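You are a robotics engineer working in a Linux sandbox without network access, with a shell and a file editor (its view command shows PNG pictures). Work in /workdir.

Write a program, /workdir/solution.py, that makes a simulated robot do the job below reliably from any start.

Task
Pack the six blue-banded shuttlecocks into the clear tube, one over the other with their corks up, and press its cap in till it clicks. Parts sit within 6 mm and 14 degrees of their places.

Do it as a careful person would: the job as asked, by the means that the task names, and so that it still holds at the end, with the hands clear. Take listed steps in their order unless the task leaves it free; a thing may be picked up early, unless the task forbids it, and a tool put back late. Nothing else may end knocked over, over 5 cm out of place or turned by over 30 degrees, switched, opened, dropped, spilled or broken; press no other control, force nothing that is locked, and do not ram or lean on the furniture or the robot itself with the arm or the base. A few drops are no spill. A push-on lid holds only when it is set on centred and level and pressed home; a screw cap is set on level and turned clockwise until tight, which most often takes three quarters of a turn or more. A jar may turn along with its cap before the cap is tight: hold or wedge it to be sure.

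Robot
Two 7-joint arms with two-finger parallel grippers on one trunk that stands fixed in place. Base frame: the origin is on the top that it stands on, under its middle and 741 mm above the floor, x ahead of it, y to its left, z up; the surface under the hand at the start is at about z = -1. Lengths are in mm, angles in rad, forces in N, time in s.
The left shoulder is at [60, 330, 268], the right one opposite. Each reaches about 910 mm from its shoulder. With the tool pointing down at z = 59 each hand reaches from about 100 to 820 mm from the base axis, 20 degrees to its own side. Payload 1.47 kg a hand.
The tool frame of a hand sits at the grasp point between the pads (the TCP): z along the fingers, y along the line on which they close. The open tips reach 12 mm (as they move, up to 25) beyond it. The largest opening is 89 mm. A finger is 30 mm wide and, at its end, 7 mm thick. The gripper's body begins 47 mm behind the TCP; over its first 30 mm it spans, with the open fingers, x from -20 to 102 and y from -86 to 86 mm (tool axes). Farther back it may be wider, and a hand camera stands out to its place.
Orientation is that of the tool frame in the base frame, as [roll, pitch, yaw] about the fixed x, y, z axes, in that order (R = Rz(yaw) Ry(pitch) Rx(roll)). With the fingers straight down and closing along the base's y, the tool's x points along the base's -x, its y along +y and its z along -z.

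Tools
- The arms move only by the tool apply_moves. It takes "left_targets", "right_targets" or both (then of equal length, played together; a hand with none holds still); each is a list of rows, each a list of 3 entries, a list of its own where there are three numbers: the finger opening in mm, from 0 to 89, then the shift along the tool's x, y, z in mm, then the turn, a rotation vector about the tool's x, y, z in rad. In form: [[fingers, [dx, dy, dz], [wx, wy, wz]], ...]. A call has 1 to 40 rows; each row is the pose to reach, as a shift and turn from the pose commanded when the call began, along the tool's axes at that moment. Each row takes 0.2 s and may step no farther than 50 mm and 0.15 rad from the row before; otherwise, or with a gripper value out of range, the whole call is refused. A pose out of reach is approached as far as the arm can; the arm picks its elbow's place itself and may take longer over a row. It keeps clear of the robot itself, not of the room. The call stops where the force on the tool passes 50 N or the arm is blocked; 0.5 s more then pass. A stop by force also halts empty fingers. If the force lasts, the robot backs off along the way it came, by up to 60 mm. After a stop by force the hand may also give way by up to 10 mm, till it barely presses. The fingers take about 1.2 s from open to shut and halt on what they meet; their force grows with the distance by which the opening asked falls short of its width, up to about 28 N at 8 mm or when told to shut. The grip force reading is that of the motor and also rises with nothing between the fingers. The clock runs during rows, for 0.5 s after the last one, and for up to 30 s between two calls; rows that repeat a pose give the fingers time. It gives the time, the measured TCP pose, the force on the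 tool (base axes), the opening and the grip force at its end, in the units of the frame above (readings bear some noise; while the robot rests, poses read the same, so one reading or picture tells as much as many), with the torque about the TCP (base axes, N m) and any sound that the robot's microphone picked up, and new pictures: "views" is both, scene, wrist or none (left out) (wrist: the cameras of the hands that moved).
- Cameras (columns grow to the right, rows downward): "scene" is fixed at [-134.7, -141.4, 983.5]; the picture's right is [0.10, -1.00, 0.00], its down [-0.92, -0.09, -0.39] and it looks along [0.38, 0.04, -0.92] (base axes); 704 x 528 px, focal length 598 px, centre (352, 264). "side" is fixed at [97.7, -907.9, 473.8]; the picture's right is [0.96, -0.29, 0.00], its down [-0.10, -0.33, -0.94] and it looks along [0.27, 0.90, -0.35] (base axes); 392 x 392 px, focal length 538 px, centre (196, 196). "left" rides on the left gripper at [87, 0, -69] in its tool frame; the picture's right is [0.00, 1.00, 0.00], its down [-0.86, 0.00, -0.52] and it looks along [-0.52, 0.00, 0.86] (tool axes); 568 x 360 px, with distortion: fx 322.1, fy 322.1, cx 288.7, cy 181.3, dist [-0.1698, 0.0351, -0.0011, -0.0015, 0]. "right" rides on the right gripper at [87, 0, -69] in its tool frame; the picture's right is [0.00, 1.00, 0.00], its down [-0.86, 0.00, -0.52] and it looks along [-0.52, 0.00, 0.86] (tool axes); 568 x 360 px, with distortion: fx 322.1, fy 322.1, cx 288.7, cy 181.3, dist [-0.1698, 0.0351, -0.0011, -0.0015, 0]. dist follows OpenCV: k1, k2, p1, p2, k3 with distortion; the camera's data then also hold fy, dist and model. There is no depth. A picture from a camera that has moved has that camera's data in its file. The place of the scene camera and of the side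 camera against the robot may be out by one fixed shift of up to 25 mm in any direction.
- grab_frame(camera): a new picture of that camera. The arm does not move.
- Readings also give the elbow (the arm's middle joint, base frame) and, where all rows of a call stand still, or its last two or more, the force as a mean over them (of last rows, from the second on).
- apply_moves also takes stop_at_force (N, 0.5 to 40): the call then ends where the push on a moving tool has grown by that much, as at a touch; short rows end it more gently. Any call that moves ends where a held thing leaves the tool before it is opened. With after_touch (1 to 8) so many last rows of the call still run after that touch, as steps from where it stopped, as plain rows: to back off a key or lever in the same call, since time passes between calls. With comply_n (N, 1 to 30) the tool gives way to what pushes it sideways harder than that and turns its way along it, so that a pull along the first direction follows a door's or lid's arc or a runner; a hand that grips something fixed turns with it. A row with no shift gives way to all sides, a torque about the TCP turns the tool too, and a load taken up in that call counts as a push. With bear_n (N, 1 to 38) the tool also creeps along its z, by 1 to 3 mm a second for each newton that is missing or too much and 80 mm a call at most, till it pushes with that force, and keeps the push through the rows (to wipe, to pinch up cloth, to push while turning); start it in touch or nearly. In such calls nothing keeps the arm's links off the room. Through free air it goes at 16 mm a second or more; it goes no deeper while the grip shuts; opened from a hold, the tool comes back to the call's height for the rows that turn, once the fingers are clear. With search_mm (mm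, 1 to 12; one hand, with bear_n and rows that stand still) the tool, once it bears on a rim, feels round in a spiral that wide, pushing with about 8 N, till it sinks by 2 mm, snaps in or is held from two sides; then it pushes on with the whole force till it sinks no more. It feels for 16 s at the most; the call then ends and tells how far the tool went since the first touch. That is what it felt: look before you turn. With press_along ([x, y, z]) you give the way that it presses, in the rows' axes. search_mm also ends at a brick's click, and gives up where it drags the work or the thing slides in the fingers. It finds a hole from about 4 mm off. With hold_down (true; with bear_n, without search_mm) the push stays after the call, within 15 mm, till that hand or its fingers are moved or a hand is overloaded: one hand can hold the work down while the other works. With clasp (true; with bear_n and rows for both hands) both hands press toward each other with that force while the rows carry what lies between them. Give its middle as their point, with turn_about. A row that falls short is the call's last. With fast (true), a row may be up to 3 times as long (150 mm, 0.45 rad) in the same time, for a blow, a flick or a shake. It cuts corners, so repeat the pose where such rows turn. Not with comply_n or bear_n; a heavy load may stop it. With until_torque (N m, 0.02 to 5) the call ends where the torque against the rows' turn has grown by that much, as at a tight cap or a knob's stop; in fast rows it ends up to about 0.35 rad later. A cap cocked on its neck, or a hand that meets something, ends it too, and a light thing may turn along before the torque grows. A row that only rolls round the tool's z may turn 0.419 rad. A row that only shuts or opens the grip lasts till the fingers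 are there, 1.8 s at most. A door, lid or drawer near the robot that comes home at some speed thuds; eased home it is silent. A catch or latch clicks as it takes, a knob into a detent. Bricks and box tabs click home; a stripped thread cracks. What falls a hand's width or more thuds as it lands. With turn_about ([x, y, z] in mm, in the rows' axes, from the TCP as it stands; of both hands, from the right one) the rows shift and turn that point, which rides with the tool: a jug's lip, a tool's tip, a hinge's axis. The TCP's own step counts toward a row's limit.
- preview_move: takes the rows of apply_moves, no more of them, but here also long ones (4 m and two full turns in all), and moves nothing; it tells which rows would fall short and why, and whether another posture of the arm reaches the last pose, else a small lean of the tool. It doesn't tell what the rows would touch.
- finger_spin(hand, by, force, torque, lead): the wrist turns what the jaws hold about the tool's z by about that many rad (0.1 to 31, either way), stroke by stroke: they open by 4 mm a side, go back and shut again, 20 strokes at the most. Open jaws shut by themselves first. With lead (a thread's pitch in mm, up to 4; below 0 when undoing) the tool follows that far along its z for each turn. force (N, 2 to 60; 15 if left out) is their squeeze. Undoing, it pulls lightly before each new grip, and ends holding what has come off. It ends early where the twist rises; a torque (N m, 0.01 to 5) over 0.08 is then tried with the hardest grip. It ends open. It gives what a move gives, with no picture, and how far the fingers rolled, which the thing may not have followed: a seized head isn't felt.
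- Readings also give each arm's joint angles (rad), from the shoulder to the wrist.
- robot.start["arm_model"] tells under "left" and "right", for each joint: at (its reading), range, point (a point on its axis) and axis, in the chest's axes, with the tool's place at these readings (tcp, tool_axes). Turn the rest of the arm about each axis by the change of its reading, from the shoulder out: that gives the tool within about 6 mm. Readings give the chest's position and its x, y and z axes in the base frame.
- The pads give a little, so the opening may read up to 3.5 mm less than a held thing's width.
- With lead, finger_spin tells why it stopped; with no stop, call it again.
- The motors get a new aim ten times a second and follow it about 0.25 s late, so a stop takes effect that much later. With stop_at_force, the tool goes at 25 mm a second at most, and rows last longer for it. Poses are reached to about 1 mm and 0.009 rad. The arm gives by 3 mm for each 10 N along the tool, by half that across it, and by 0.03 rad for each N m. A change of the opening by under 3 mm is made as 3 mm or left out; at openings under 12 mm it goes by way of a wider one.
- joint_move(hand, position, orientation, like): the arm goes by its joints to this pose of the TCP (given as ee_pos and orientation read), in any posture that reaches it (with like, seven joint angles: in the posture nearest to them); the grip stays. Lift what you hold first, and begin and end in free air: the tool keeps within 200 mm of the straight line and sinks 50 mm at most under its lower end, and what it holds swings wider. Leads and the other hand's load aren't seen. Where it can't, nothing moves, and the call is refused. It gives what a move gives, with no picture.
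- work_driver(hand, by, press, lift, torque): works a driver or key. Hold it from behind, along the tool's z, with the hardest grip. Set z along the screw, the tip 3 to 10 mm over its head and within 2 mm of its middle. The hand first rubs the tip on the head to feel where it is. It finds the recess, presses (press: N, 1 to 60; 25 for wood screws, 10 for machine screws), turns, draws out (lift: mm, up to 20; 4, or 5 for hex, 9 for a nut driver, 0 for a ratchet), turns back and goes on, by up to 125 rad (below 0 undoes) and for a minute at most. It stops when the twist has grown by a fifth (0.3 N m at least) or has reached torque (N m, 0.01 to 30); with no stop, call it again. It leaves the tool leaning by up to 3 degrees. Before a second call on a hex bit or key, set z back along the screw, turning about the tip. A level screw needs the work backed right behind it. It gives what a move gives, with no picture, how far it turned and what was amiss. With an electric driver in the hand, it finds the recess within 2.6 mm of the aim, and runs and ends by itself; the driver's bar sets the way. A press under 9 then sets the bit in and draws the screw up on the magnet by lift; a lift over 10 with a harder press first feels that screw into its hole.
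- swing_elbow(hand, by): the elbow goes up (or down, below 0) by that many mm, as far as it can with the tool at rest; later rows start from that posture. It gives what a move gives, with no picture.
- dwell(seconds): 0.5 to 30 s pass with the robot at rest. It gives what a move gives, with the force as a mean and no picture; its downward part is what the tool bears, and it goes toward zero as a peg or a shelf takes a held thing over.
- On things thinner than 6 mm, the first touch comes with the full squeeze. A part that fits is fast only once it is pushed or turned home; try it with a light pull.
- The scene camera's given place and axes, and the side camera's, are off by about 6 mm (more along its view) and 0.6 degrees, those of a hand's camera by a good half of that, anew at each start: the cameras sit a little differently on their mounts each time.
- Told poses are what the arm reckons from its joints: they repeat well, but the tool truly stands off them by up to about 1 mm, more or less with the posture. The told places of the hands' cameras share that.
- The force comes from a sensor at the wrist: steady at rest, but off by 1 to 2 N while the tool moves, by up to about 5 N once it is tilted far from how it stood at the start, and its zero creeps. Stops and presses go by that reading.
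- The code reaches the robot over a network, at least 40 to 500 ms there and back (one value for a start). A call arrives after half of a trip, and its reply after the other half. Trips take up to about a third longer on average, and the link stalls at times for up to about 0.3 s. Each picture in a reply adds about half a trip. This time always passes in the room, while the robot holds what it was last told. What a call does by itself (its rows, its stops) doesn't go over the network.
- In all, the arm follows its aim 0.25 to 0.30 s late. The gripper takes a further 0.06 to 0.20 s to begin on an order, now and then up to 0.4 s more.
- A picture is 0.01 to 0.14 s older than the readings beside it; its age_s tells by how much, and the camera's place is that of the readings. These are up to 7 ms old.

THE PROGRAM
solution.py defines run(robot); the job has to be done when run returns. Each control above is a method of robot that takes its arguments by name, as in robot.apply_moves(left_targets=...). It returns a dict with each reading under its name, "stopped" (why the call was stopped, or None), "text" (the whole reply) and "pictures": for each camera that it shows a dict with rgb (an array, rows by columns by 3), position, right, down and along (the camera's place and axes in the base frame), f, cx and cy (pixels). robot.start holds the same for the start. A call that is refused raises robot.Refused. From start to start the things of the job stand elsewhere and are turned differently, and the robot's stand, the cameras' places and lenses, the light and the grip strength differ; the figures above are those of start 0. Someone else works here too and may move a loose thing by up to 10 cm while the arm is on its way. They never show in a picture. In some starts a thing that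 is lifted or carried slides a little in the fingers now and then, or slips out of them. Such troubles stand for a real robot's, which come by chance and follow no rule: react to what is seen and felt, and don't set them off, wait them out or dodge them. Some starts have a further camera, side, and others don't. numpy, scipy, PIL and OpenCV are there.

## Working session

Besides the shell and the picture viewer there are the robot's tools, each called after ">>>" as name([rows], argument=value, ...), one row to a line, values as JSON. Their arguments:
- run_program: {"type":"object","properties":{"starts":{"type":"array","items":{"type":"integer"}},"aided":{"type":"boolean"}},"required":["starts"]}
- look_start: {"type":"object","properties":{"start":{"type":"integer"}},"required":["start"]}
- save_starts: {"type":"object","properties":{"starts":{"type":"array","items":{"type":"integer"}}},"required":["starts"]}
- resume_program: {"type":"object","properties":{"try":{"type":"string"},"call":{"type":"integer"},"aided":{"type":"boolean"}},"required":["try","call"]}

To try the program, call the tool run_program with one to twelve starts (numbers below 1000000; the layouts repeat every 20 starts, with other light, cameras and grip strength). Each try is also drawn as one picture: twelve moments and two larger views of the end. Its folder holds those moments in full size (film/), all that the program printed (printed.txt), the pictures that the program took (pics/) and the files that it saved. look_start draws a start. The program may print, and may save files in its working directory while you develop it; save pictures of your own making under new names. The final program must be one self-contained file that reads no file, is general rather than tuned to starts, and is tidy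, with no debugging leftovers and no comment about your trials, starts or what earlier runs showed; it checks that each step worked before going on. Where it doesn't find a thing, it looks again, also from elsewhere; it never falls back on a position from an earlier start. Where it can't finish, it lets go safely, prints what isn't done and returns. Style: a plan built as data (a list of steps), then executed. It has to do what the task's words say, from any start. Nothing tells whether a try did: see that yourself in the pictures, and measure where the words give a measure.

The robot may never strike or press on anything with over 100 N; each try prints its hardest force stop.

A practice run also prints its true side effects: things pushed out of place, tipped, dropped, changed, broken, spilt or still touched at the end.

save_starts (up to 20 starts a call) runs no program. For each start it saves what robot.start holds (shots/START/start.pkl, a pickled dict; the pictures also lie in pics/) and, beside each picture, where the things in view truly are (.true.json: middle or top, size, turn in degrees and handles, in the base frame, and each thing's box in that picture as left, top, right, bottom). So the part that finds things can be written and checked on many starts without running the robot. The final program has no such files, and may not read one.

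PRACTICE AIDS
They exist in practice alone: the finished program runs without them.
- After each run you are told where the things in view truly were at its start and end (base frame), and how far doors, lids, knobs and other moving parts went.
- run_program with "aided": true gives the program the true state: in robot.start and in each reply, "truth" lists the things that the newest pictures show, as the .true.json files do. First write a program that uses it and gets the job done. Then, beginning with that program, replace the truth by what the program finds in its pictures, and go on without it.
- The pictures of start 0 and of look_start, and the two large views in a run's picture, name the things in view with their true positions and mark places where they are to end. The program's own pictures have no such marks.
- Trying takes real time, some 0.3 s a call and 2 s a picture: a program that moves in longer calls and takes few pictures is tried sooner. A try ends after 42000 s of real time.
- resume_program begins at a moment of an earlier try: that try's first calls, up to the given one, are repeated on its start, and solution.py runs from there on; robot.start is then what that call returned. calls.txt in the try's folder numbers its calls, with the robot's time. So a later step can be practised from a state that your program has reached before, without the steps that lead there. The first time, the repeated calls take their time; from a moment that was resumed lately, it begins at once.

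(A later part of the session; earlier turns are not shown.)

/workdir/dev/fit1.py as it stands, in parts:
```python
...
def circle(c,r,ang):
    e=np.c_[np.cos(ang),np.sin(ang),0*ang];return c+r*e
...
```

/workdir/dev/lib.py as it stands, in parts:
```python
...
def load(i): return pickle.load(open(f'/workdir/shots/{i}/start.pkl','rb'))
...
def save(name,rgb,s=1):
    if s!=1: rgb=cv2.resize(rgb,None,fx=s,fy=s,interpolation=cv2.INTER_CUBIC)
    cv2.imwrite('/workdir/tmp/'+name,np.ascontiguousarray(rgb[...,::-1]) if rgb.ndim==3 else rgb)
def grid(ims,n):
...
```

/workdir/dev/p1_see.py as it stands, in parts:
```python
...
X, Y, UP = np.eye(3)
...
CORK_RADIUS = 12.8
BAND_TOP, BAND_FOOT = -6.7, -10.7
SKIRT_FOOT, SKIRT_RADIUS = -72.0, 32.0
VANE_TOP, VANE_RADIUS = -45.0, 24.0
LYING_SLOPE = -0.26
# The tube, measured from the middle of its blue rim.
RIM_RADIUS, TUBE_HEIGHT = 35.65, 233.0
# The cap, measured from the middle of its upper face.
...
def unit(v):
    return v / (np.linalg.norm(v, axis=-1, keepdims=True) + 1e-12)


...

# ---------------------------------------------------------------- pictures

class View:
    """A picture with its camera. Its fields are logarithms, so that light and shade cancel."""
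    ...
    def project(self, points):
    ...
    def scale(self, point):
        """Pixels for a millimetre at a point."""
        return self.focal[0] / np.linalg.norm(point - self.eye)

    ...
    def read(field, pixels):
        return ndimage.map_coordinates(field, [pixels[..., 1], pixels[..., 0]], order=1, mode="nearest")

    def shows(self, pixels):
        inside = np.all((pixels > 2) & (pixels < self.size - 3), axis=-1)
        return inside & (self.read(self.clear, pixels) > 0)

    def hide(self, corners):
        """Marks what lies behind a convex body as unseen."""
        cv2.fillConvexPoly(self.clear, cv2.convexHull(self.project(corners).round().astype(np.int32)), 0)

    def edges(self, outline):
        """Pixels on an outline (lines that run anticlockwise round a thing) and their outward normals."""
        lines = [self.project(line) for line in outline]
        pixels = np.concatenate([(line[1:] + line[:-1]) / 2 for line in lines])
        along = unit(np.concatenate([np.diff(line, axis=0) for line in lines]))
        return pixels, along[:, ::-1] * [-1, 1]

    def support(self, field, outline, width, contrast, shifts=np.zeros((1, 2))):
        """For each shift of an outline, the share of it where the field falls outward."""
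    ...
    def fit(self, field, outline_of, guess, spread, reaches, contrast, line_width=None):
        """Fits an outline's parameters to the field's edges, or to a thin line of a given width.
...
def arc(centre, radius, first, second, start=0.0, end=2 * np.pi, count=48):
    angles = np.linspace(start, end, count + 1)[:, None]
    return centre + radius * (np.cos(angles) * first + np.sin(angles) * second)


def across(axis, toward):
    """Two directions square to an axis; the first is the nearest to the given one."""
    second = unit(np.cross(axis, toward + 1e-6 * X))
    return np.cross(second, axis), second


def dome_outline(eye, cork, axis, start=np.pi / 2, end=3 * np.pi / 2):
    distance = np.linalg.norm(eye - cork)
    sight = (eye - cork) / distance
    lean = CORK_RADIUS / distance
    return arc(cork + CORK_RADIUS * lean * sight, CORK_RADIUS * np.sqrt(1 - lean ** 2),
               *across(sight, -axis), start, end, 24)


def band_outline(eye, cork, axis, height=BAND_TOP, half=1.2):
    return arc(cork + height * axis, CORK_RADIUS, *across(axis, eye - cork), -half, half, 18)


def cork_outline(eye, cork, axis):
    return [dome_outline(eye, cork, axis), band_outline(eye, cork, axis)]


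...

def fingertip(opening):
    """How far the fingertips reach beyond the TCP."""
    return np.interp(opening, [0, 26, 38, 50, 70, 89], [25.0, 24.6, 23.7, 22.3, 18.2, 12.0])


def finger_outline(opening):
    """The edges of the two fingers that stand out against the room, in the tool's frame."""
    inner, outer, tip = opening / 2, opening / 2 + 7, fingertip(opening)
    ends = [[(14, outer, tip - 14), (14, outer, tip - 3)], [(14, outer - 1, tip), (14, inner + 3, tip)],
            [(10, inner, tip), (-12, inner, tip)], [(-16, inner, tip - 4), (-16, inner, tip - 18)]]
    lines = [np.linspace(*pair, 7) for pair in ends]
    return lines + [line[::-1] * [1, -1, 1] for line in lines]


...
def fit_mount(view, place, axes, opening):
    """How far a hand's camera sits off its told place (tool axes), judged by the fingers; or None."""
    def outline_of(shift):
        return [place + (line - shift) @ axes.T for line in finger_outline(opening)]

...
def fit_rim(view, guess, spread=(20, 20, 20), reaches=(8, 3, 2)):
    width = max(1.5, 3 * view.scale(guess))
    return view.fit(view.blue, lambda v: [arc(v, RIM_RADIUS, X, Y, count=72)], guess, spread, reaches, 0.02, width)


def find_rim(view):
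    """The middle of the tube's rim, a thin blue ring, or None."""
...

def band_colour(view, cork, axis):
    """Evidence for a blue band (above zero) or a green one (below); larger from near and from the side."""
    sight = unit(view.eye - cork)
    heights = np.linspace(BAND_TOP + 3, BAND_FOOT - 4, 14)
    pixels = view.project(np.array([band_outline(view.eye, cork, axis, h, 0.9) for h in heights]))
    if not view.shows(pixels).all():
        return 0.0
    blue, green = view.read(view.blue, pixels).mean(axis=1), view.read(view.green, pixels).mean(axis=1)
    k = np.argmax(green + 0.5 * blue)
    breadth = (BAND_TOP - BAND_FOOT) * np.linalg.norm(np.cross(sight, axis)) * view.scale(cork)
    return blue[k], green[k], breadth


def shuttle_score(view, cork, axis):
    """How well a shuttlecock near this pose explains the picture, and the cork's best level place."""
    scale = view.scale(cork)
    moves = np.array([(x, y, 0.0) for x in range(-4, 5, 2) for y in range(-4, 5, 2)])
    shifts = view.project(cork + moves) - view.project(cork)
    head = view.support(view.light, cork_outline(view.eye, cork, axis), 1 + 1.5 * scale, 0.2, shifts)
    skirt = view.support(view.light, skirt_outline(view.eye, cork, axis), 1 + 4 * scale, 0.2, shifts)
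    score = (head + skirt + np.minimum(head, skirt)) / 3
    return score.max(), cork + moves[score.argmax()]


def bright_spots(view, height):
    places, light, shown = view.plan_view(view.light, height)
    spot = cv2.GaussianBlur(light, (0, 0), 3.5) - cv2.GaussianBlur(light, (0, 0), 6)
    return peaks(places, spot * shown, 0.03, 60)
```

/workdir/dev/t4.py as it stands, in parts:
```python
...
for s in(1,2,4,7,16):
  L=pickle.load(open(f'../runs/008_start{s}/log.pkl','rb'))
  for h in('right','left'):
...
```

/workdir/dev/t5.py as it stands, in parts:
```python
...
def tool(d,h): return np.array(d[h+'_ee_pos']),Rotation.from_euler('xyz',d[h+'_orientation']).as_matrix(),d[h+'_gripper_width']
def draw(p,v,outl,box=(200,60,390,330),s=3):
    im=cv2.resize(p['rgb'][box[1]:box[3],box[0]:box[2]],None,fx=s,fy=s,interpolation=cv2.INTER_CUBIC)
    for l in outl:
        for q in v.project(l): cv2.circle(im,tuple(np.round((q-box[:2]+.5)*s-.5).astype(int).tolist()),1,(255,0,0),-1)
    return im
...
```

View /workdir/tmp/a.png

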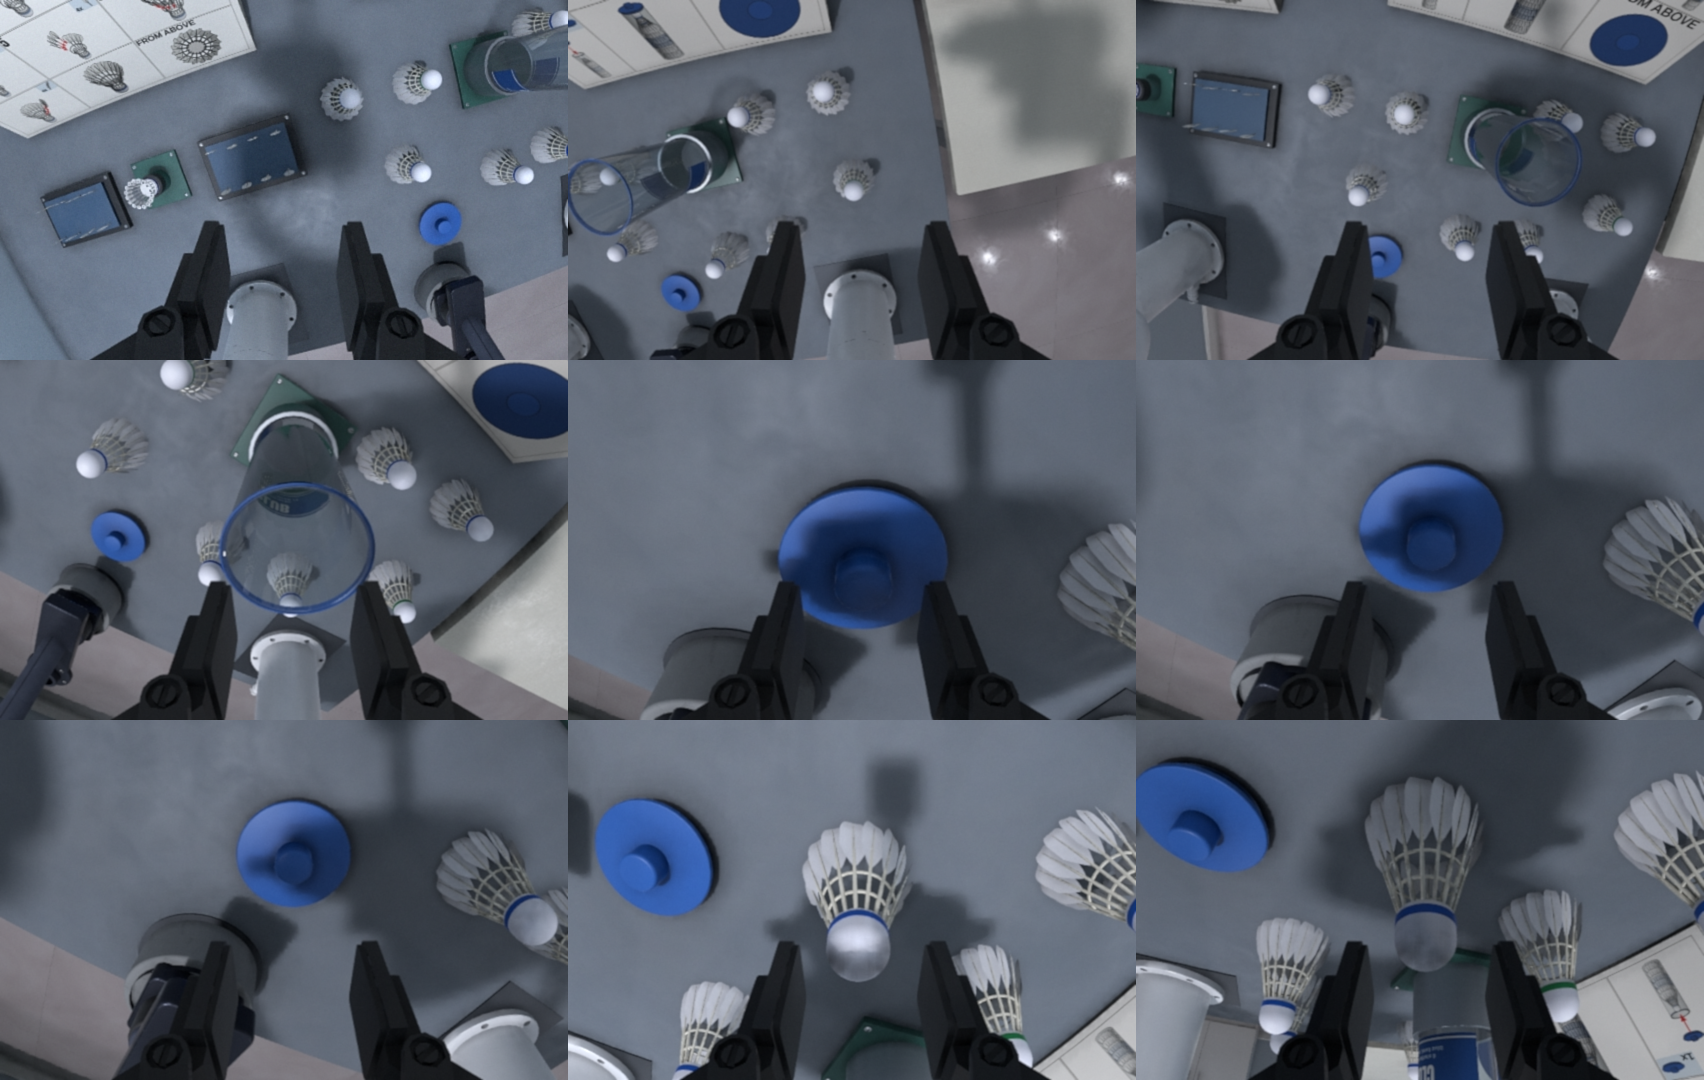

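```bash
cd /workdir/dev && python - <<'E'
s=open('p1_see.py').read()
s=s.replace('''    ends = [[(14, outer, tip - 14), (14, outer, tip - 3)], [(14, outer - 1, tip), (14, inner + 3, tip)],
            [(10, inner, tip), (-12, inner, tip)], [(-16, inner, tip - 4), (-16, inner, tip - 18)]]
    lines = [np.linspace(*pair, 7) for pair in ends]''','''    ends = [[(15, outer, tip - 14), (15, outer, tip - 3)], [(15, outer - 1, tip), (15, inner + 3, tip)],
            [(11, inner, tip), (-11, inner, tip)], [(-15, inner, tip - 4), (-15, inner, tip - 18)]]
    lines = [np.linspace(*pair, 7) + [-1.0, 0.0, 1.3] for pair in ends]  # blur makes them look farther off''')
s=s.replace('35.65, 233.0','35.65, 234.0')
open('p1_see.py','w').write(s)
E
cat > t6.py <<'E'
from t5 import *
L=pickle.load(open('../runs/009_start0/log.pkl','rb'));h='right'
D=[L[i][1] for i in(8,9,10,11)]
m=np.mean([x for x in [fit_mount(View(L[i][1]['pictures'][h]),*tool(L[i][1],h)) for i in(2,3,4,7,8)] if x is not None],0);print(m)
V=[View(d['pictures'][h],tool(d,h)[1]@m) for d in D]
v=V[0];c,sh=v.fit(v.light,lambda c:cork_outline(v.eye,c,UP),[252,29,71],[10,10,10],(10,4,2),.05);print(c,sh)
def ring(v,c,hh,r,half=1.0): return arc(c+hh*UP,r,*across(UP,v.eye-c),-half,half,40)
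def meas(v,line,kind,reach):
    px,n=v.edges([line]);st=np.arange(-reach-6,reach+6.01,.2);pr=v.read(v.light,px[:,None]+st[:,None]*n[:,None])
    a=ndimage.gaussian_filter1d(pr,5)-ndimage.gaussian_filter1d(pr,12) if kind==0 else -kind*15*ndimage.gaussian_filter1d(pr,4,order=1)
    a=a*(abs(st)<=reach);return px+st[a.argmax(1),None]*n,n,a.max(1)>.03
out={}
for name,g,kind in(('bt',[-6.7,12.8],1),('bf',[-10.7,12.8],-1),('r1',[-22,15.5],0),('r2',[-33,19],0),('hem',[-72,31],1)):
    g=np.array(g,float)
    for reach in(7,4,3):
        O=[meas(v,ring(v,c,*g),kind,reach+(4 if name=='hem' else 0)) for v in V]
        res=lambda g:[np.sum((v.edges([ring(v,c,*g)])[0]-a)*n,1)[u] for v,(a,n,u) in zip(V,O)]
        g=least_squares(lambda g:np.concatenate(res(g)),g,loss='soft_l1',f_scale=.5).x
    print(name,g,[(round(np.median(r),2),round(r.std(),2),len(r)) for r in res(g)]);out[name]=g
ims=[draw(d['pictures'][h],v,[ring(v,c,*g)[::2] for g in out.values()]+[dome_outline(v.eye,c,UP)],(200,40,390,310)) for d,v in zip(D,V)]
# cap
DC=[L[i][1] for i in(5,6,7,9,11,4,2)];VC=[View(d['pictures'][h],tool(d,h)[1]@m) for d in DC]
for d,v in zip(DC,VC):
    x,sh=v.fit(v.blue,lambda x:[arc(x,38.4,X,Y)],[131.4,-9.6,11.5],[10,10,10],(8,3,2),.05)
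    y,sh2=v.fit(v.blue,lambda x:[arc(np.r_[x[:2],10.5],x[2],X,Y)],[131.4,-9.6,38],[10,10,10],(8,3,2),.05)
    print(x,sh,y,sh2,np.median(v.read(v.blue,v.project(arc(x,28,X,Y)))))
lib.save('a.png',lib.grid(ims,4),.85)
E
python t6.py
```

```text
[-1.06 -2.94  4.44]
[250.2   29.26  72.11] 1.0
bt [-7.03 12.9 ] [(np.float64(0.4), np.float64(0.14), 40), (np.float64(-0.2), np.float64(0.21), 40), (np.float64(-0.6), np.float64(0.32), 40), (np.float64(0.2), np.float64(0.13), 40)]
bf [-10.53  12.91] [(np.float64(0.39), np.float64(0.69), 40), (np.float64(0.19), np.float64(0.21), 40), (np.float64(-0.41), np.float64(0.19), 40), (np.float64(0.01), np.float64(0.2), 40)]
r1 [-24.01  14.07] [(np.float64(0.4), np.float64(0.26), 39), (np.float64(0.02), np.float64(0.39), 37), (np.float64(-0.36), np.float64(0.67), 37), (np.float64(0.07), np.float64(0.6), 27)]
r2 [-36.03  17.75] [(np.float64(0.39), np.float64(0.23), 39), (np.float64(-0.0), np.float64(0.25), 39), (np.float64(-0.21), np.float64(0.36), 38), (np.float64(-0.02), np.float64(0.56), 38)]
hem [-71.68  30.49] [(np.float64(0.07), np.float64(1.72), 40), (np.float64(-0.02), np.float64(1.96), 40), (np.float64(-0.09), np.float64(2.2), 40), (np.float64(0.34), np.float64(2.13), 40)]
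[131.57 -10.36   7.34] 0.875 [133.43  -9.07  37.37] 0.875 0.6134025
[131.37 -10.61   7.33] 1.0 [132.85  -9.59  37.57] 1.0 0.65137744
[131.26 -10.65   7.29] 1.0 [132.39  -9.88  37.78] 1.0 0.6773319
[134.1  -10.01   8.39] 1.0 [135.15  -8.53  37.91] 1.0 0.81663394
[134.61  -8.08  10.64] 0.825 [134.53  -8.23  38.42] 0.85 0.7931575
[136.63 -12.29  14.03] 1.0 [133.65 -11.5   38.81] 1.0 0.72441465
[137.26 -18.74  18.63] 1.0 [132.83 -12.31  39.13] 1.0 0.71810025
```

View /workdir/tmp/a.png

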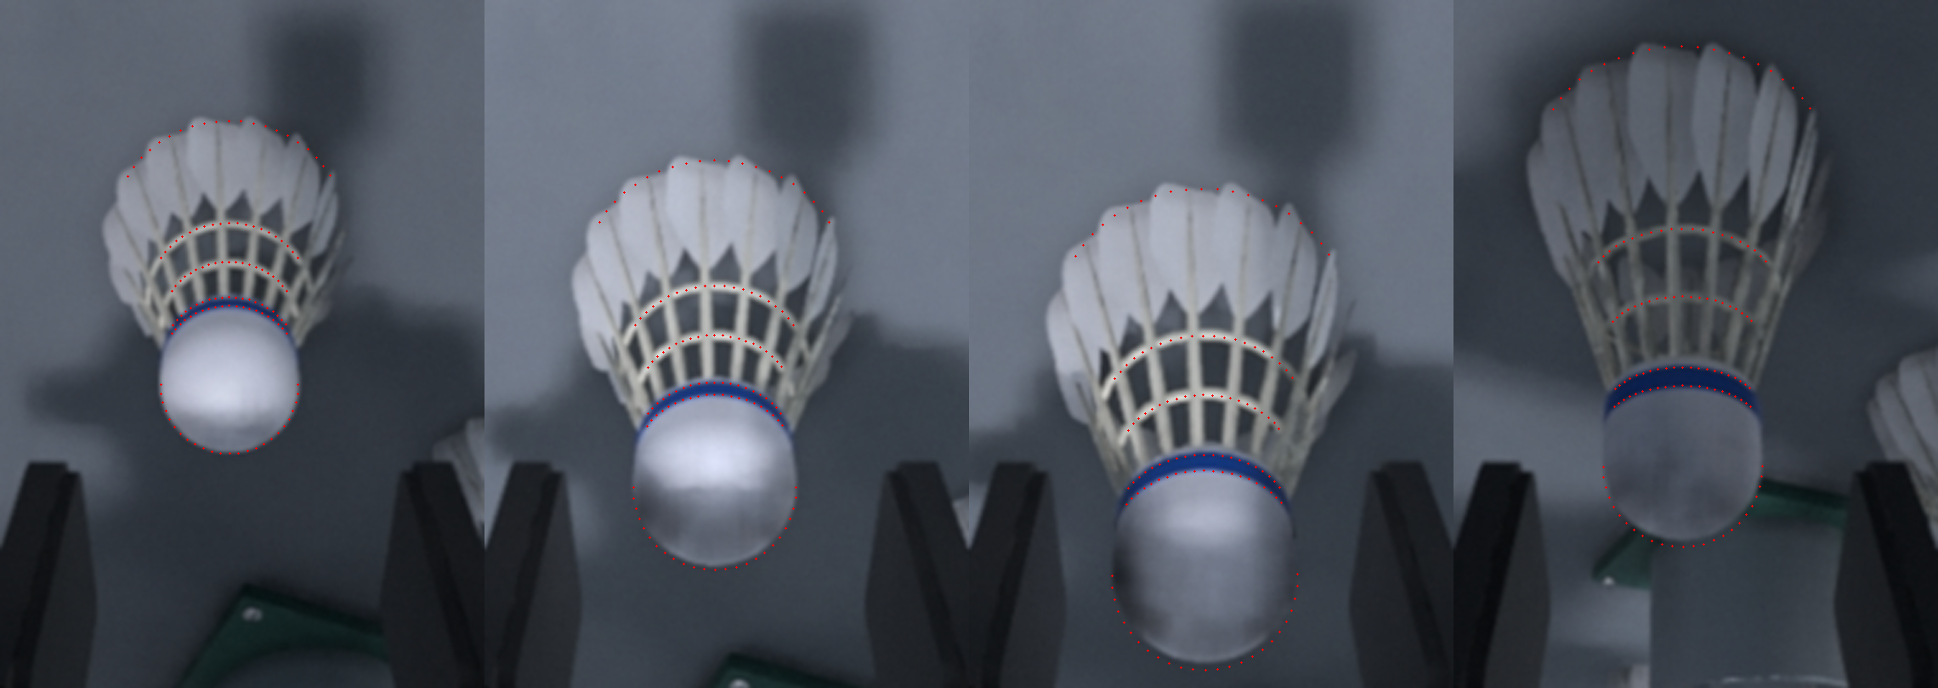

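```bash
cd /workdir/dev && cat > t7.py <<'E'
from t5 import *
L=pickle.load(open('../runs/009_start0/log.pkl','rb'));h='right'
m=np.array([-1.06,-2.94,4.44])
for i in(5,6,7,9,11,4,2):
    d=L[i][1];p=d['pictures'][h];v=View(p,tool(d,h)[1]@m)
    rgb=cv2.GaussianBlur(p['rgb'].astype(np.float32),(0,0),.6);k=np.median(rgb[...,2]/(rgb[...,0]+1));lin=(rgb[...,2]-k*rgb[...,0])/np.median(rgb[...,0])
    o=[]
    for f in(v.blue,-np.exp(-v.blue),lin):
        y,sh2=v.fit(f,lambda x:[arc(np.r_[x[:2],10.5],x[2],X,Y)],[131.4,-9.6,38],[10,10,10],(8,3,2),.05);o+=[y,round(sh2,2)]
    print(round(1/v.scale(np.r_[y[:2],10]),2),*o)
print()
for i in(10,9,8,4,3):
    d=L[i][1];p=d['pictures'][h];v=View(p,tool(d,h)[1]@m);o=[]
    for f in(v.light,np.exp(v.light-np.median(v.light))):
        def O(x):
            M.CORK_RADIUS=x[2];return cork_outline(v.eye,np.r_[x[:2],71],UP)
        y,sh=v.fit(f,O,[250.5,29,12.8],[10,10,3],(4,3,2),.05);o+=[y,round(sh,2)]
    print(round(1/v.scale(np.r_[y[:2],71]),2),*o)
# sharpness-dependent bias over cameras: cap radius at known height
for s in(1,2,4,7,16):
  L=pickle.load(open(f'../runs/008_start{s}/log.pkl','rb'))
  for h in('right','left'):
    d=[d for t,d in L if t=='cal' and h in d['pictures']][1];p=d['pictures'][h];v=View(p);t,R,w=tool(d,h)
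    m=fit_mount(v,t,R,w)
    O=lambda s:[t+(l-s)@R.T for l in finger_outline(w)]
    m2,sh=v.fit(-np.exp(v.light-np.median(v.light)),O,m,(6,6,6),(3,2),.1)
    px,n=v.edges(O(m2)[2:3]);st=np.arange(-5,5.1,1);pr=v.read(p['rgb'][...,1].astype(float),px[:,None]+st[:,None]*n[:,None]).mean(0)
    print(s,h,m,m2-m,round(sh,2),pr.round())
E
python t7.py
```

```text
0.44 [133.44  -9.06  37.37] 0.88 [133.5   -9.07  37.53] 0.88 [133.26  -9.17  37.25] 0.85
0.52 [132.85  -9.59  37.57] 1.0 [132.83  -9.63  37.77] 1.0 [132.58  -9.64  37.46] 1.0
0.66 [132.39  -9.88  37.78] 1.0 [132.32  -9.95  37.97] 1.0 [132.1   -9.95  37.62] 1.0
0.67 [135.16  -8.53  37.91] 1.0 [135.14  -8.59  38.18] 1.0 [134.66  -8.97  37.55] 1.0
0.63 [134.53  -8.23  38.42] 0.85 [134.5   -8.31  38.71] 0.82 [134.27  -9.3   37.77] 1.0
1.45 [133.65 -11.5   38.81] 1.0 [133.31 -11.47  39.3 ] 1.0 [132.61 -10.99  38.18] 1.0
2.06 [132.83 -12.31  39.13] 1.0 [132.65 -11.98  39.73] 1.0 [132.06 -10.94  38.39] 1.0

0.36 [250.16  29.21  12.69] 0.81 [250.25  29.14  12.61] 0.76
0.41 [250.31  28.95  12.84] 0.95 [250.36  28.88  12.75] 0.93
0.48 [250.49  28.62  12.92] 1.0 [250.49  28.6   12.8 ] 1.0
1.12 [248.97  27.81  12.82] 1.0 [249.06  27.76  12.65] 1.0
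1.38 [247.57  29.64  12.44] 1.0 [247.45  29.68  12.05] 1.0
1 right [-0.82 -2.27 -0.68] [ 0.    0.   -0.13] 0.94 [ 36.  38.  38.  36.  39.  64. 102. 121. 126. 129. 125.]
1 left [-5.95 -0.54  6.63] [-0.09  0.    0.01] 0.9 [ 54.  55.  56.  55.  54.  60.  95. 107. 109. 110. 109.]
2 right [ 2.7  -1.48  1.48] [ 0.05  0.1  -0.25] 0.77 [ 35.  36.  37.  40.  52.  82. 115. 137. 145. 145. 142.]
2 left [-2.6  -0.42 -1.57] [-0.01 -0.   -0.07] 0.92 [ 45.  47.  49.  49.  51.  84. 137. 156. 151. 142. 141.]
4 right [ 3.98  1.2  -0.36] [-0.19  0.01  0.14] 0.77 [33. 34. 36. 36. 37. 40. 47. 50. 50. 50. 49.]
4 left [-5.5   2.78 -0.19] [ 0.03 -0.01 -0.24] 0.85 [ 52.  54.  55.  54.  60. 102. 152. 163. 156. 155. 159.]
7 right [-0.22 -1.87 -1.16] [ 0.   -0.01 -0.2 ] 0.88 [ 38.  40.  41.  40.  43.  75. 131. 154. 153. 152. 147.]
7 left [-6.17 -0.83  6.67] [-0.06 -0.01 -0.06] 0.94 [41. 42. 42. 42. 43. 49. 60. 64. 64. 65. 64.]
16 right [-0.97 -2.1   1.97] [ 0.02  0.01 -0.16] 0.96 [ 40.  42.  42.  42.  37.  71. 150. 159. 153. 140. 131.]
16 left [-5.44  3.36  9.46] [-0.16  0.01 -0.01] 0.9 [54. 56. 56. 57. 60. 69. 79. 84. 86. 88. 88.]
```

```bash
cd /workdir/dev && python - <<'E'
s=open('p1_see.py').read()
s=s.replace('''BAND_TOP, BAND_FOOT = -6.7, -10.7
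SKIRT_FOOT, SKIRT_RADIUS = -72.0, 32.0
VANE_TOP, VANE_RADIUS = -45.0, 24.0
''','''BAND_TOP, BAND_FOOT = -7.0, -10.6
THREADS = ((-24.0, 14.1), (-36.0, 17.75))  # height and radius
RIB_PITCH = np.pi / 8
VANE_TOP, VANE_RADIUS = -45.0, 23.0
SKIRT_FOOT, SKIRT_RADIUS = -72.0, 31.0
''')
s=s.replace('''def fingertip(''','''def thread_outline(eye, cork, axis):
    """The band and the two threads, which stay sharp in the gripper's shade."""
    outline = [band_outline(eye, cork, axis, BAND_TOP, 1.0), band_outline(eye, cork, axis, BAND_FOOT, 1.0)[::-1]]
    for height, radius in THREADS:
        thread = arc(cork + height * axis, radius, *across(axis, eye - cork), -0.9, 0.9, 24)
        outline += [thread - 1.3 * axis, thread[::-1] + 1.3 * axis]
    return outline


def rib_outline(eye, cork, axis, spin):
    upper, lower = [arc(cork + height * axis, radius, *across(axis, eye - cork),
                        spin - 2 * RIB_PITCH, spin + 2 * RIB_PITCH, 4) for height, radius in THREADS]
    flank = 0.8 * across(axis, eye - cork)[1]
    ribs = [np.linspace(0.85 * a + 0.15 * b, 0.15 * a + 0.85 * b, 9) for a, b in zip(upper, lower)]
    return [line for rib in ribs for line in (rib - flank, rib[::-1] + flank)]


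def fingertip(''',1)
a=s.index('def band_colour');b=s.index('def shuttle_score')
s=s[:a]+'''def band_colour(view, cork, axis):
    """Evidence for a blue band (above zero) or a green one (below); larger from near and from the side."""
    heights = np.linspace(BAND_TOP + 6, BAND_FOOT - 3, 14)
    pixels = view.project(np.array([band_outline(view.eye, cork, axis, height, 0.9) for height in heights]))
    if not view.shows(pixels).all():
        return 0.0
    blue, green = [view.read(field, pixels).mean(axis=1) for field in (view.blue, view.green)]
    band = np.argmax(blue + green)
    return blue[band] - blue[0], green[band] - green[0]


def fit_held_shuttle(view, place, axes, cork, pitch):
    """The cork's place in the tool's frame and the skirt's swing about the closing line; or None."""
    def posed(values):
        return view.eye, place + axes @ values[:3], -axes @ [np.sin(values[3]), values[4], np.cos(values[3])]

    def best(trials, outline_of):
        return max(trials, key=lambda values: view.support(view.light, outline_of(values), 2, 0.3)[0])

    def threads(values):
        return thread_outline(*posed(values))

    def ribs(values):
        return rib_outline(*posed(values), values[5])

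    guess = best([np.r_[cork + slide * X, pitch, 0, 0] for slide in np.arange(-18, 18, 0.7)], lambda v: threads(v)[:2])
    guess = best([guess + [slide - 17 * swing, 0, 0, swing, 0, 0] for swing in np.arange(-0.4, 0.4, 0.02)
                  for slide in np.arange(-2.1, 2.2, 0.7)], threads)
    guess, _ = view.fit(view.light, threads, guess, (3, 1, 0.5, 0.1, 0.01, 1), (3,), 0.05)
    guess = best([np.r_[guess[:5], spin] for spin in np.linspace(-0.5, 0.5, 12) * RIB_PITCH], ribs)
    found, share = view.fit(view.light, lambda v: threads(v) + ribs(v), guess, (5, 1, 5, 0.1, 0.02, 0.2), (3, 2, 2), 0.05)
    return found, share


'''+s[b:]
open('p1_see.py','w').write(s)
E
cat > t8.py <<'E'
from t5 import *
L=pickle.load(open('../runs/005_start0/log.pkl','rb'));h='right';m=np.array([-1.06,-2.94,4.44]);ims=[]
for tag,d in L:
    if not tag: continue
    p=d['pictures'][h];t,R,w=tool(d,h);v=View(p,R@m)
    if tag=='hover':
        c,sh=v.fit(v.light,lambda c:cork_outline(v.eye,c,UP),np.r_[t[:2],71],[10,10,.1],(10,4,2),.05);print(tag,c,band_colour(v,c,UP))
    if tag=='low': print('   expect',R.T@(c-t))
    if tag in('low','shut','lift','over','in'):
        t0=time.time();x,sh=fit_held_shuttle(v,t,R,np.array([0,0,15.]),0.)
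        ax=np.array([np.sin(x[3]),x[4],np.cos(x[3])]);hem=x[:3]+72*ax
        print('  ',tag,x[:3],(x[3:]*57.3).round(1),'hem',hem,round(sh,2),round(time.time()-t0,2))
        if tag=='over':
            c=t+R@x[:3];a=-R@ax
            v.hide(np.concatenate([arc(c-72*a,35,X,Y),dome_outline(v.eye,c,a)]))
            r,sh=fit_rim(v,np.array([361,-138,233.2]),(5,5,.1));print('      rim',r,round(sh,2),'off',R.T@(t+R@hem-r))
            ims.append(draw(p,v,[l[::2] for l in thread_outline(v.eye,c,a)+rib_outline(v.eye,c,a,x[5])]))
lib.save('a.png',lib.grid(ims,3),.85)
rows=[]
for s in(1,2,4,7,16):
  L=pickle.load(open(f'../runs/008_start{s}/log.pkl','rb'))
  for h in('right','left'):
    D=[d for t,d in L if t=='cal' and h in d['pictures']];m=fit_mount(View(D[1]['pictures'][h]),*tool(D[1],h))
    V=[View(d['pictures'][h],tool(d,h)[1]@m) for d in D];rim=find_rim(V[0])
    for v in V:
        for g in bright_spots(v,rim[2]-162):
            sc,c=shuttle_score(v,g,UP)
            if sc>.85:
                b=band_colour(v,c,UP)
                if b:rows.append([*b,4*np.linalg.norm(np.cross(unit(v.eye-c),UP))*v.scale(c)])
rows=np.array(rows);im=np.full((500,700,3),255,np.uint8)
for b,g,w in rows: cv2.circle(im,(int(50+b*700),int(450-g*700)),int(1+w),(0,0,0),1)
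cv2.line(im,(50,450),(450,50),(255,0,0));cv2.line(im,(50,450),(700,450),(255,0,0));lib.save('b.png',im)
E
python t8.py
```

```text
hover [250.78  28.88  71.03] (np.float32(0.6062375), np.float32(0.23146386))
   expect [-2.01 -0.99 15.07]
   low [ 2.61 -1.25  9.88] [-2.1  0.2  6.8] hem [-0.03 -1.   81.84] 0.95 0.31
   shut [ 2.54 -0.37 10.09] [-1.9  0.2  6.3] hem [ 0.18 -0.06 82.06] 0.94 0.3
   lift [ 2.99 -0.03  9.68] [-2.4  0.4  6.9] hem [-0.08  0.49 81.62] 0.93 0.31
   over [ 3.   -0.03  9.74] [-2.2  0.1  6.5] hem [ 0.25  0.12 81.69] 0.92 0.3
      rim [ 361.11 -138.11  233.19] 0.83 off [  0.89  -0.64 -25.12]
   in [3.2 0.  9.4] [-2.8 -0.   6.1] hem [-0.38 -0.02 81.31] 0.81 0.33
hover [ 198.76 -133.14   71.02] (np.float32(0.6092414), np.float32(0.23335195))
   expect [-1.57  1.05 15.48]
   low [ 3.34  0.9  10.2 ] [-2.4  0.2 -4.6] hem [ 0.37  1.2  82.14] 0.94 0.33
   shut [ 3.13 -0.25 10.13] [-2.3 -0.4 -6.1] hem [ 0.25 -0.77 82.08] 0.92 0.31
   lift [ 2.53 -0.05 10.3 ] [-2.1 -0.4 -6. ] hem [-0.16 -0.56 82.25] 0.92 0.3
   over [ 2.86 -0.1  10.13] [-2.1 -0.4 -6. ] hem [ 0.24 -0.62 82.08] 0.92 0.32
      rim [ 361.61 -137.75  233.2 ] 0.86 off [  0.03  -0.63 -24.62]
   in [ 3.31 -0.26  9.78] [-1.7 -0.3 -5.8] hem [ 1.22 -0.69 81.75] 0.83 0.31
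hover [375.68 101.05  71.05] (np.float32(0.6554883), np.float32(0.25603592))
   expect [-4.34 -1.15 14.63]
   low [ 0.38 -1.27  9.05] [-2.3  0.1 -2.7] hem [-2.54 -1.17 80.99] 0.91 0.31
   shut [ 0.27 -0.13  9.74] [-2.1 -0.  -3.8] hem [-2.33 -0.16 81.69] 0.93 0.31
   lift [0.45 0.09 9.72] [-2.4 -0.1 -4. ] hem [-2.51  0.02 81.66] 0.92 0.31
   over [ 0.82 -0.09  9.11] [-2.3 -0.2 -4.5] hem [-2.06 -0.39 81.05] 0.92 0.32
      rim [ 361.26 -138.3   233.2 ] 0.89 off [ -1.04  -0.55 -25.55]
   in [ 2.4  -0.36  7.76] [-5.5  0.8 -5.2] hem [-4.54  0.66 79.43] 0.92 0.32
hover [ 414.1  -352.15   70.99] (np.float32(0.62862855), np.float32(0.24095073))
   expect [-2.39  2.05 13.99]
   low [2.11 1.65 9.  ] [-2.7  0.1 -2.6] hem [-1.29  1.75 80.91] 0.92 0.31
   shut [ 1.62 -0.2   9.31] [-2.3  0.1 -1. ] hem [-1.22 -0.14 81.26] 0.92 0.31
   lift [1.71 0.44 9.62] [-3.  -0.6 -4. ] hem [-2.04 -0.33 81.53] 0.73 0.33
   over [ 1.91 -0.09  9.2 ] [-2.5 -0.3 -2. ] hem [-1.17 -0.49 81.14] 0.91 0.3
      rim [ 360.96 -138.15  233.2 ] 0.89 off [ -0.61  -1.55 -24.35]
   in [ 2.67 -0.27  8.46] [-5.2 -0.4 -0.5] hem [-3.89 -0.71 80.16] 0.93 0.31
hover [ 406.21 -234.15   71.12] (np.float32(0.5414104), np.float32(0.20413895))
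   expect [-1.   -0.5  15.98]
   low [ 5.79 -0.39  8.54] [-3.1 -1.2  6.6] hem [ 1.94 -1.85 80.44] 0.77 0.34
   shut [4.53 0.32 9.82] [-2.5 -0.3  9.5] hem [ 1.43 -0.03 81.75] 0.82 0.35
   lift [4.97 0.06 9.28] [-1.7 -0.5  8.7] hem [ 2.78 -0.56 81.25] 0.85 0.34
   over [ 4.18 -0.11 10.95] [-1.9 -0.2 10. ] hem [ 1.78 -0.38 82.91] 0.94 0.3
      rim [ 361.15 -137.84  233.19] 0.78 off [  1.83  -0.99 -24.3 ]
   in [ 4.27 -0.3  10.7 ] [-1.5 -0.3  9.9] hem [ 2.43 -0.69 82.68] 0.83 0.32
hover [ 209.52 -235.9    71.04] (np.float32(0.64904386), np.float32(0.2515935))
   expect [-0.17  2.3  14.86]
   low [4.53 2.3  9.65] [-2.3  0.1  7.8] hem [ 1.7   2.44 81.59] 0.94 0.32
   shut [ 4.7  -0.2  10.38] [-2.3 -0.1 10. ] hem [ 1.85 -0.29 82.33] 0.94 0.32
   lift [ 4.6  -0.35 10.18] [-2.3 -0.1 10. ] hem [ 1.65 -0.52 82.12] 0.94 0.31
   over [ 4.6  -0.32 10.39] [-2.  -0.   9.6] hem [ 2.1  -0.35 82.35] 0.95 0.32
      rim [ 360.66 -138.08  233.2 ] 0.78 off [  1.95   0.11 -24.96]
   in [ 4.97 -0.01 10.  ] [-2.3 -0.1  9.2] hem [ 2.09 -0.12 81.95] 0.84 0.33
```

View /workdir/tmp/b.png

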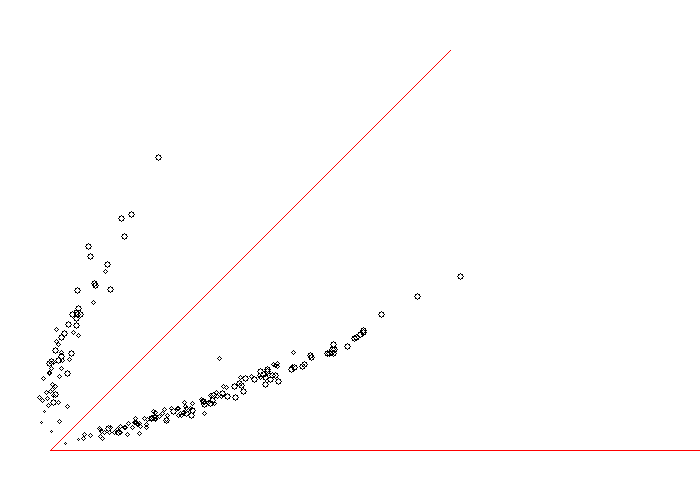

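```bash
cd /workdir/dev && sed -i 's/upper, lower = \[arc(cork + height \* axis, radius, /upper, lower = [arc(cork + height * axis, radius + 0.8, /' p1_see.py && sed -i '/^rows=\[\]/,$d' t8.py && python t8.py | grep -v hover
```

```text
   expect [-2.01 -0.99 15.07]
   low [-0.78 -1.21 14.1 ] [-0.   0.1  6.6] hem [-0.81 -1.05 86.1 ] 0.93 0.3
   shut [-1.09 -0.26 14.62] [0.3 0.  5.8] hem [-0.68 -0.22 86.62] 0.92 0.3
   lift [-0.59  0.06 14.15] [-0.3  0.3  6.8] hem [-0.94  0.49 86.15] 0.93 0.31
   over [-0.54  0.02 14.15] [-0.1 -0.1  6. ] hem [-0.63 -0.07 86.15] 0.92 0.3
      rim [ 361.13 -138.09  233.2 ] 0.86 off [  0.01  -0.84 -20.65]
   in [-0.39  0.07 13.87] [-0.8 -0.2  5.7] hem [-1.38 -0.15 85.86] 0.81 0.3
   expect [-1.57  1.05 15.48]
   low [-0.22  1.03 14.66] [-0.3  0.1 -4.9] hem [-0.61  1.12 86.66] 0.92 0.31
   shut [-0.49 -0.18 14.65] [-0.1 -0.2 -5.4] hem [-0.63 -0.49 86.65] 0.92 0.29
   lift [-1.09  0.02 14.84] [-0.  -0.3 -5.5] hem [-1.1  -0.36 86.84] 0.93 0.3
   over [-0.72 -0.05 14.62] [ 0.1 -0.3 -5.4] hem [-0.65 -0.37 86.62] 0.93 0.31
      rim [ 361.61 -137.75  233.2 ] 0.86 off [ -0.86  -0.38 -20.08]
   in [-0.13 -0.19 14.13] [ 0.3 -0.5 -6. ] hem [ 0.3  -0.81 86.12] 0.82 0.3
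   expect [-4.34 -1.15 14.63]
   low [-3.49 -1.23 13.69] [-0.  -0.2 -3.4] hem [-3.55 -1.42 85.69] 0.92 0.3
   shut [-3.53 -0.07 14.34] [ 0.2 -0.1 -3.9] hem [-3.22 -0.15 86.34] 0.92 0.29
   lift [-3.15  0.13 14.07] [-0.2 -0.1 -4.2] hem [-3.45 -0.02 86.07] 0.92 0.3
   over [-2.75 -0.05 13.43] [-0.2 -0.4 -4.7] hem [-3.03 -0.51 85.43] 0.91 0.3
      rim [ 361.27 -138.3   233.2 ] 0.92 off [ -2.    -0.67 -21.17]
   in [-1.28 -0.32 12.18] [-3.5  0.8 -5.3] hem [-5.7   0.71 84.04] 0.93 0.33
   expect [-2.39  2.05 13.99]
   low [-1.5   1.8  13.43] [-0.7 -0.2 -3.2] hem [-2.37  1.57 85.42] 0.92 0.3
   shut [-1.94 -0.13 13.7 ] [-0.1  0.  -1. ] hem [-2.13 -0.1  85.7 ] 0.9 0.31
   lift [-1.91  0.49 14.05] [-0.9 -0.8 -4.6] hem [-3.01 -0.56 86.05] 0.74 0.29
   over [-1.87 -0.04 13.85] [-0.3 -0.2 -1.6] hem [-2.26 -0.34 85.85] 0.91 0.26
      rim [ 360.98 -138.15  233.21] 0.92 off [ -1.69  -1.41 -19.64]
   in [-0.79 -0.21 12.68] [-3.3 -0.4 -0.6] hem [-4.97 -0.77 84.56] 0.9 0.29
   expect [-1.   -0.5  15.98]
   low [ 3.22 -0.43 11.8 ] [-1.6 -0.8  7.7] hem [ 1.24 -1.42 83.78] 0.76 0.31
   shut [ 1.55  0.4  13.62] [-0.6 -0.3  9.7] hem [ 0.77  0.06 85.62] 0.81 0.29
   lift [ 1.41  0.18 13.83] [ 0.4 -0.9  8. ] hem [ 1.95 -0.91 85.83] 0.86 0.3
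   over [ 0.57 -0.04 15.59] [ 0.2 -0.4  9.5] hem [ 0.8  -0.55 87.59] 0.94 0.32
      rim [ 361.15 -137.84  233.2 ] 0.81 off [  0.85  -1.16 -19.62]
   in [ 0.9  -0.28 15.04] [ 0.6 -0.2 10.1] hem [ 1.63 -0.57 87.04] 0.81 0.3
   expect [-0.17  2.3  14.86]
   low [ 0.96  2.47 14.18] [-0.1  0.1  8.1] hem [ 0.86  2.58 86.18] 0.92 0.3
   shut [ 1.1  -0.11 15.  ] [-0.2 -0.3  9.5] hem [ 0.85 -0.5  87.  ] 0.94 0.31
   lift [ 1.02 -0.29 14.77] [-0.2 -0.3  9.7] hem [ 0.77 -0.64 86.77] 0.94 0.29
   over [ 1.02 -0.25 15.  ] [ 0.1 -0.2  9. ] hem [ 1.18 -0.56 87.  ] 0.93 0.28
      rim [ 360.66 -138.08  233.2 ] 0.81 off [  1.03  -0.1  -20.3 ]
   in [ 1.48  0.07 14.49] [-0.1 -0.2  8.9] hem [ 1.35 -0.24 86.49] 0.83 0.31
```

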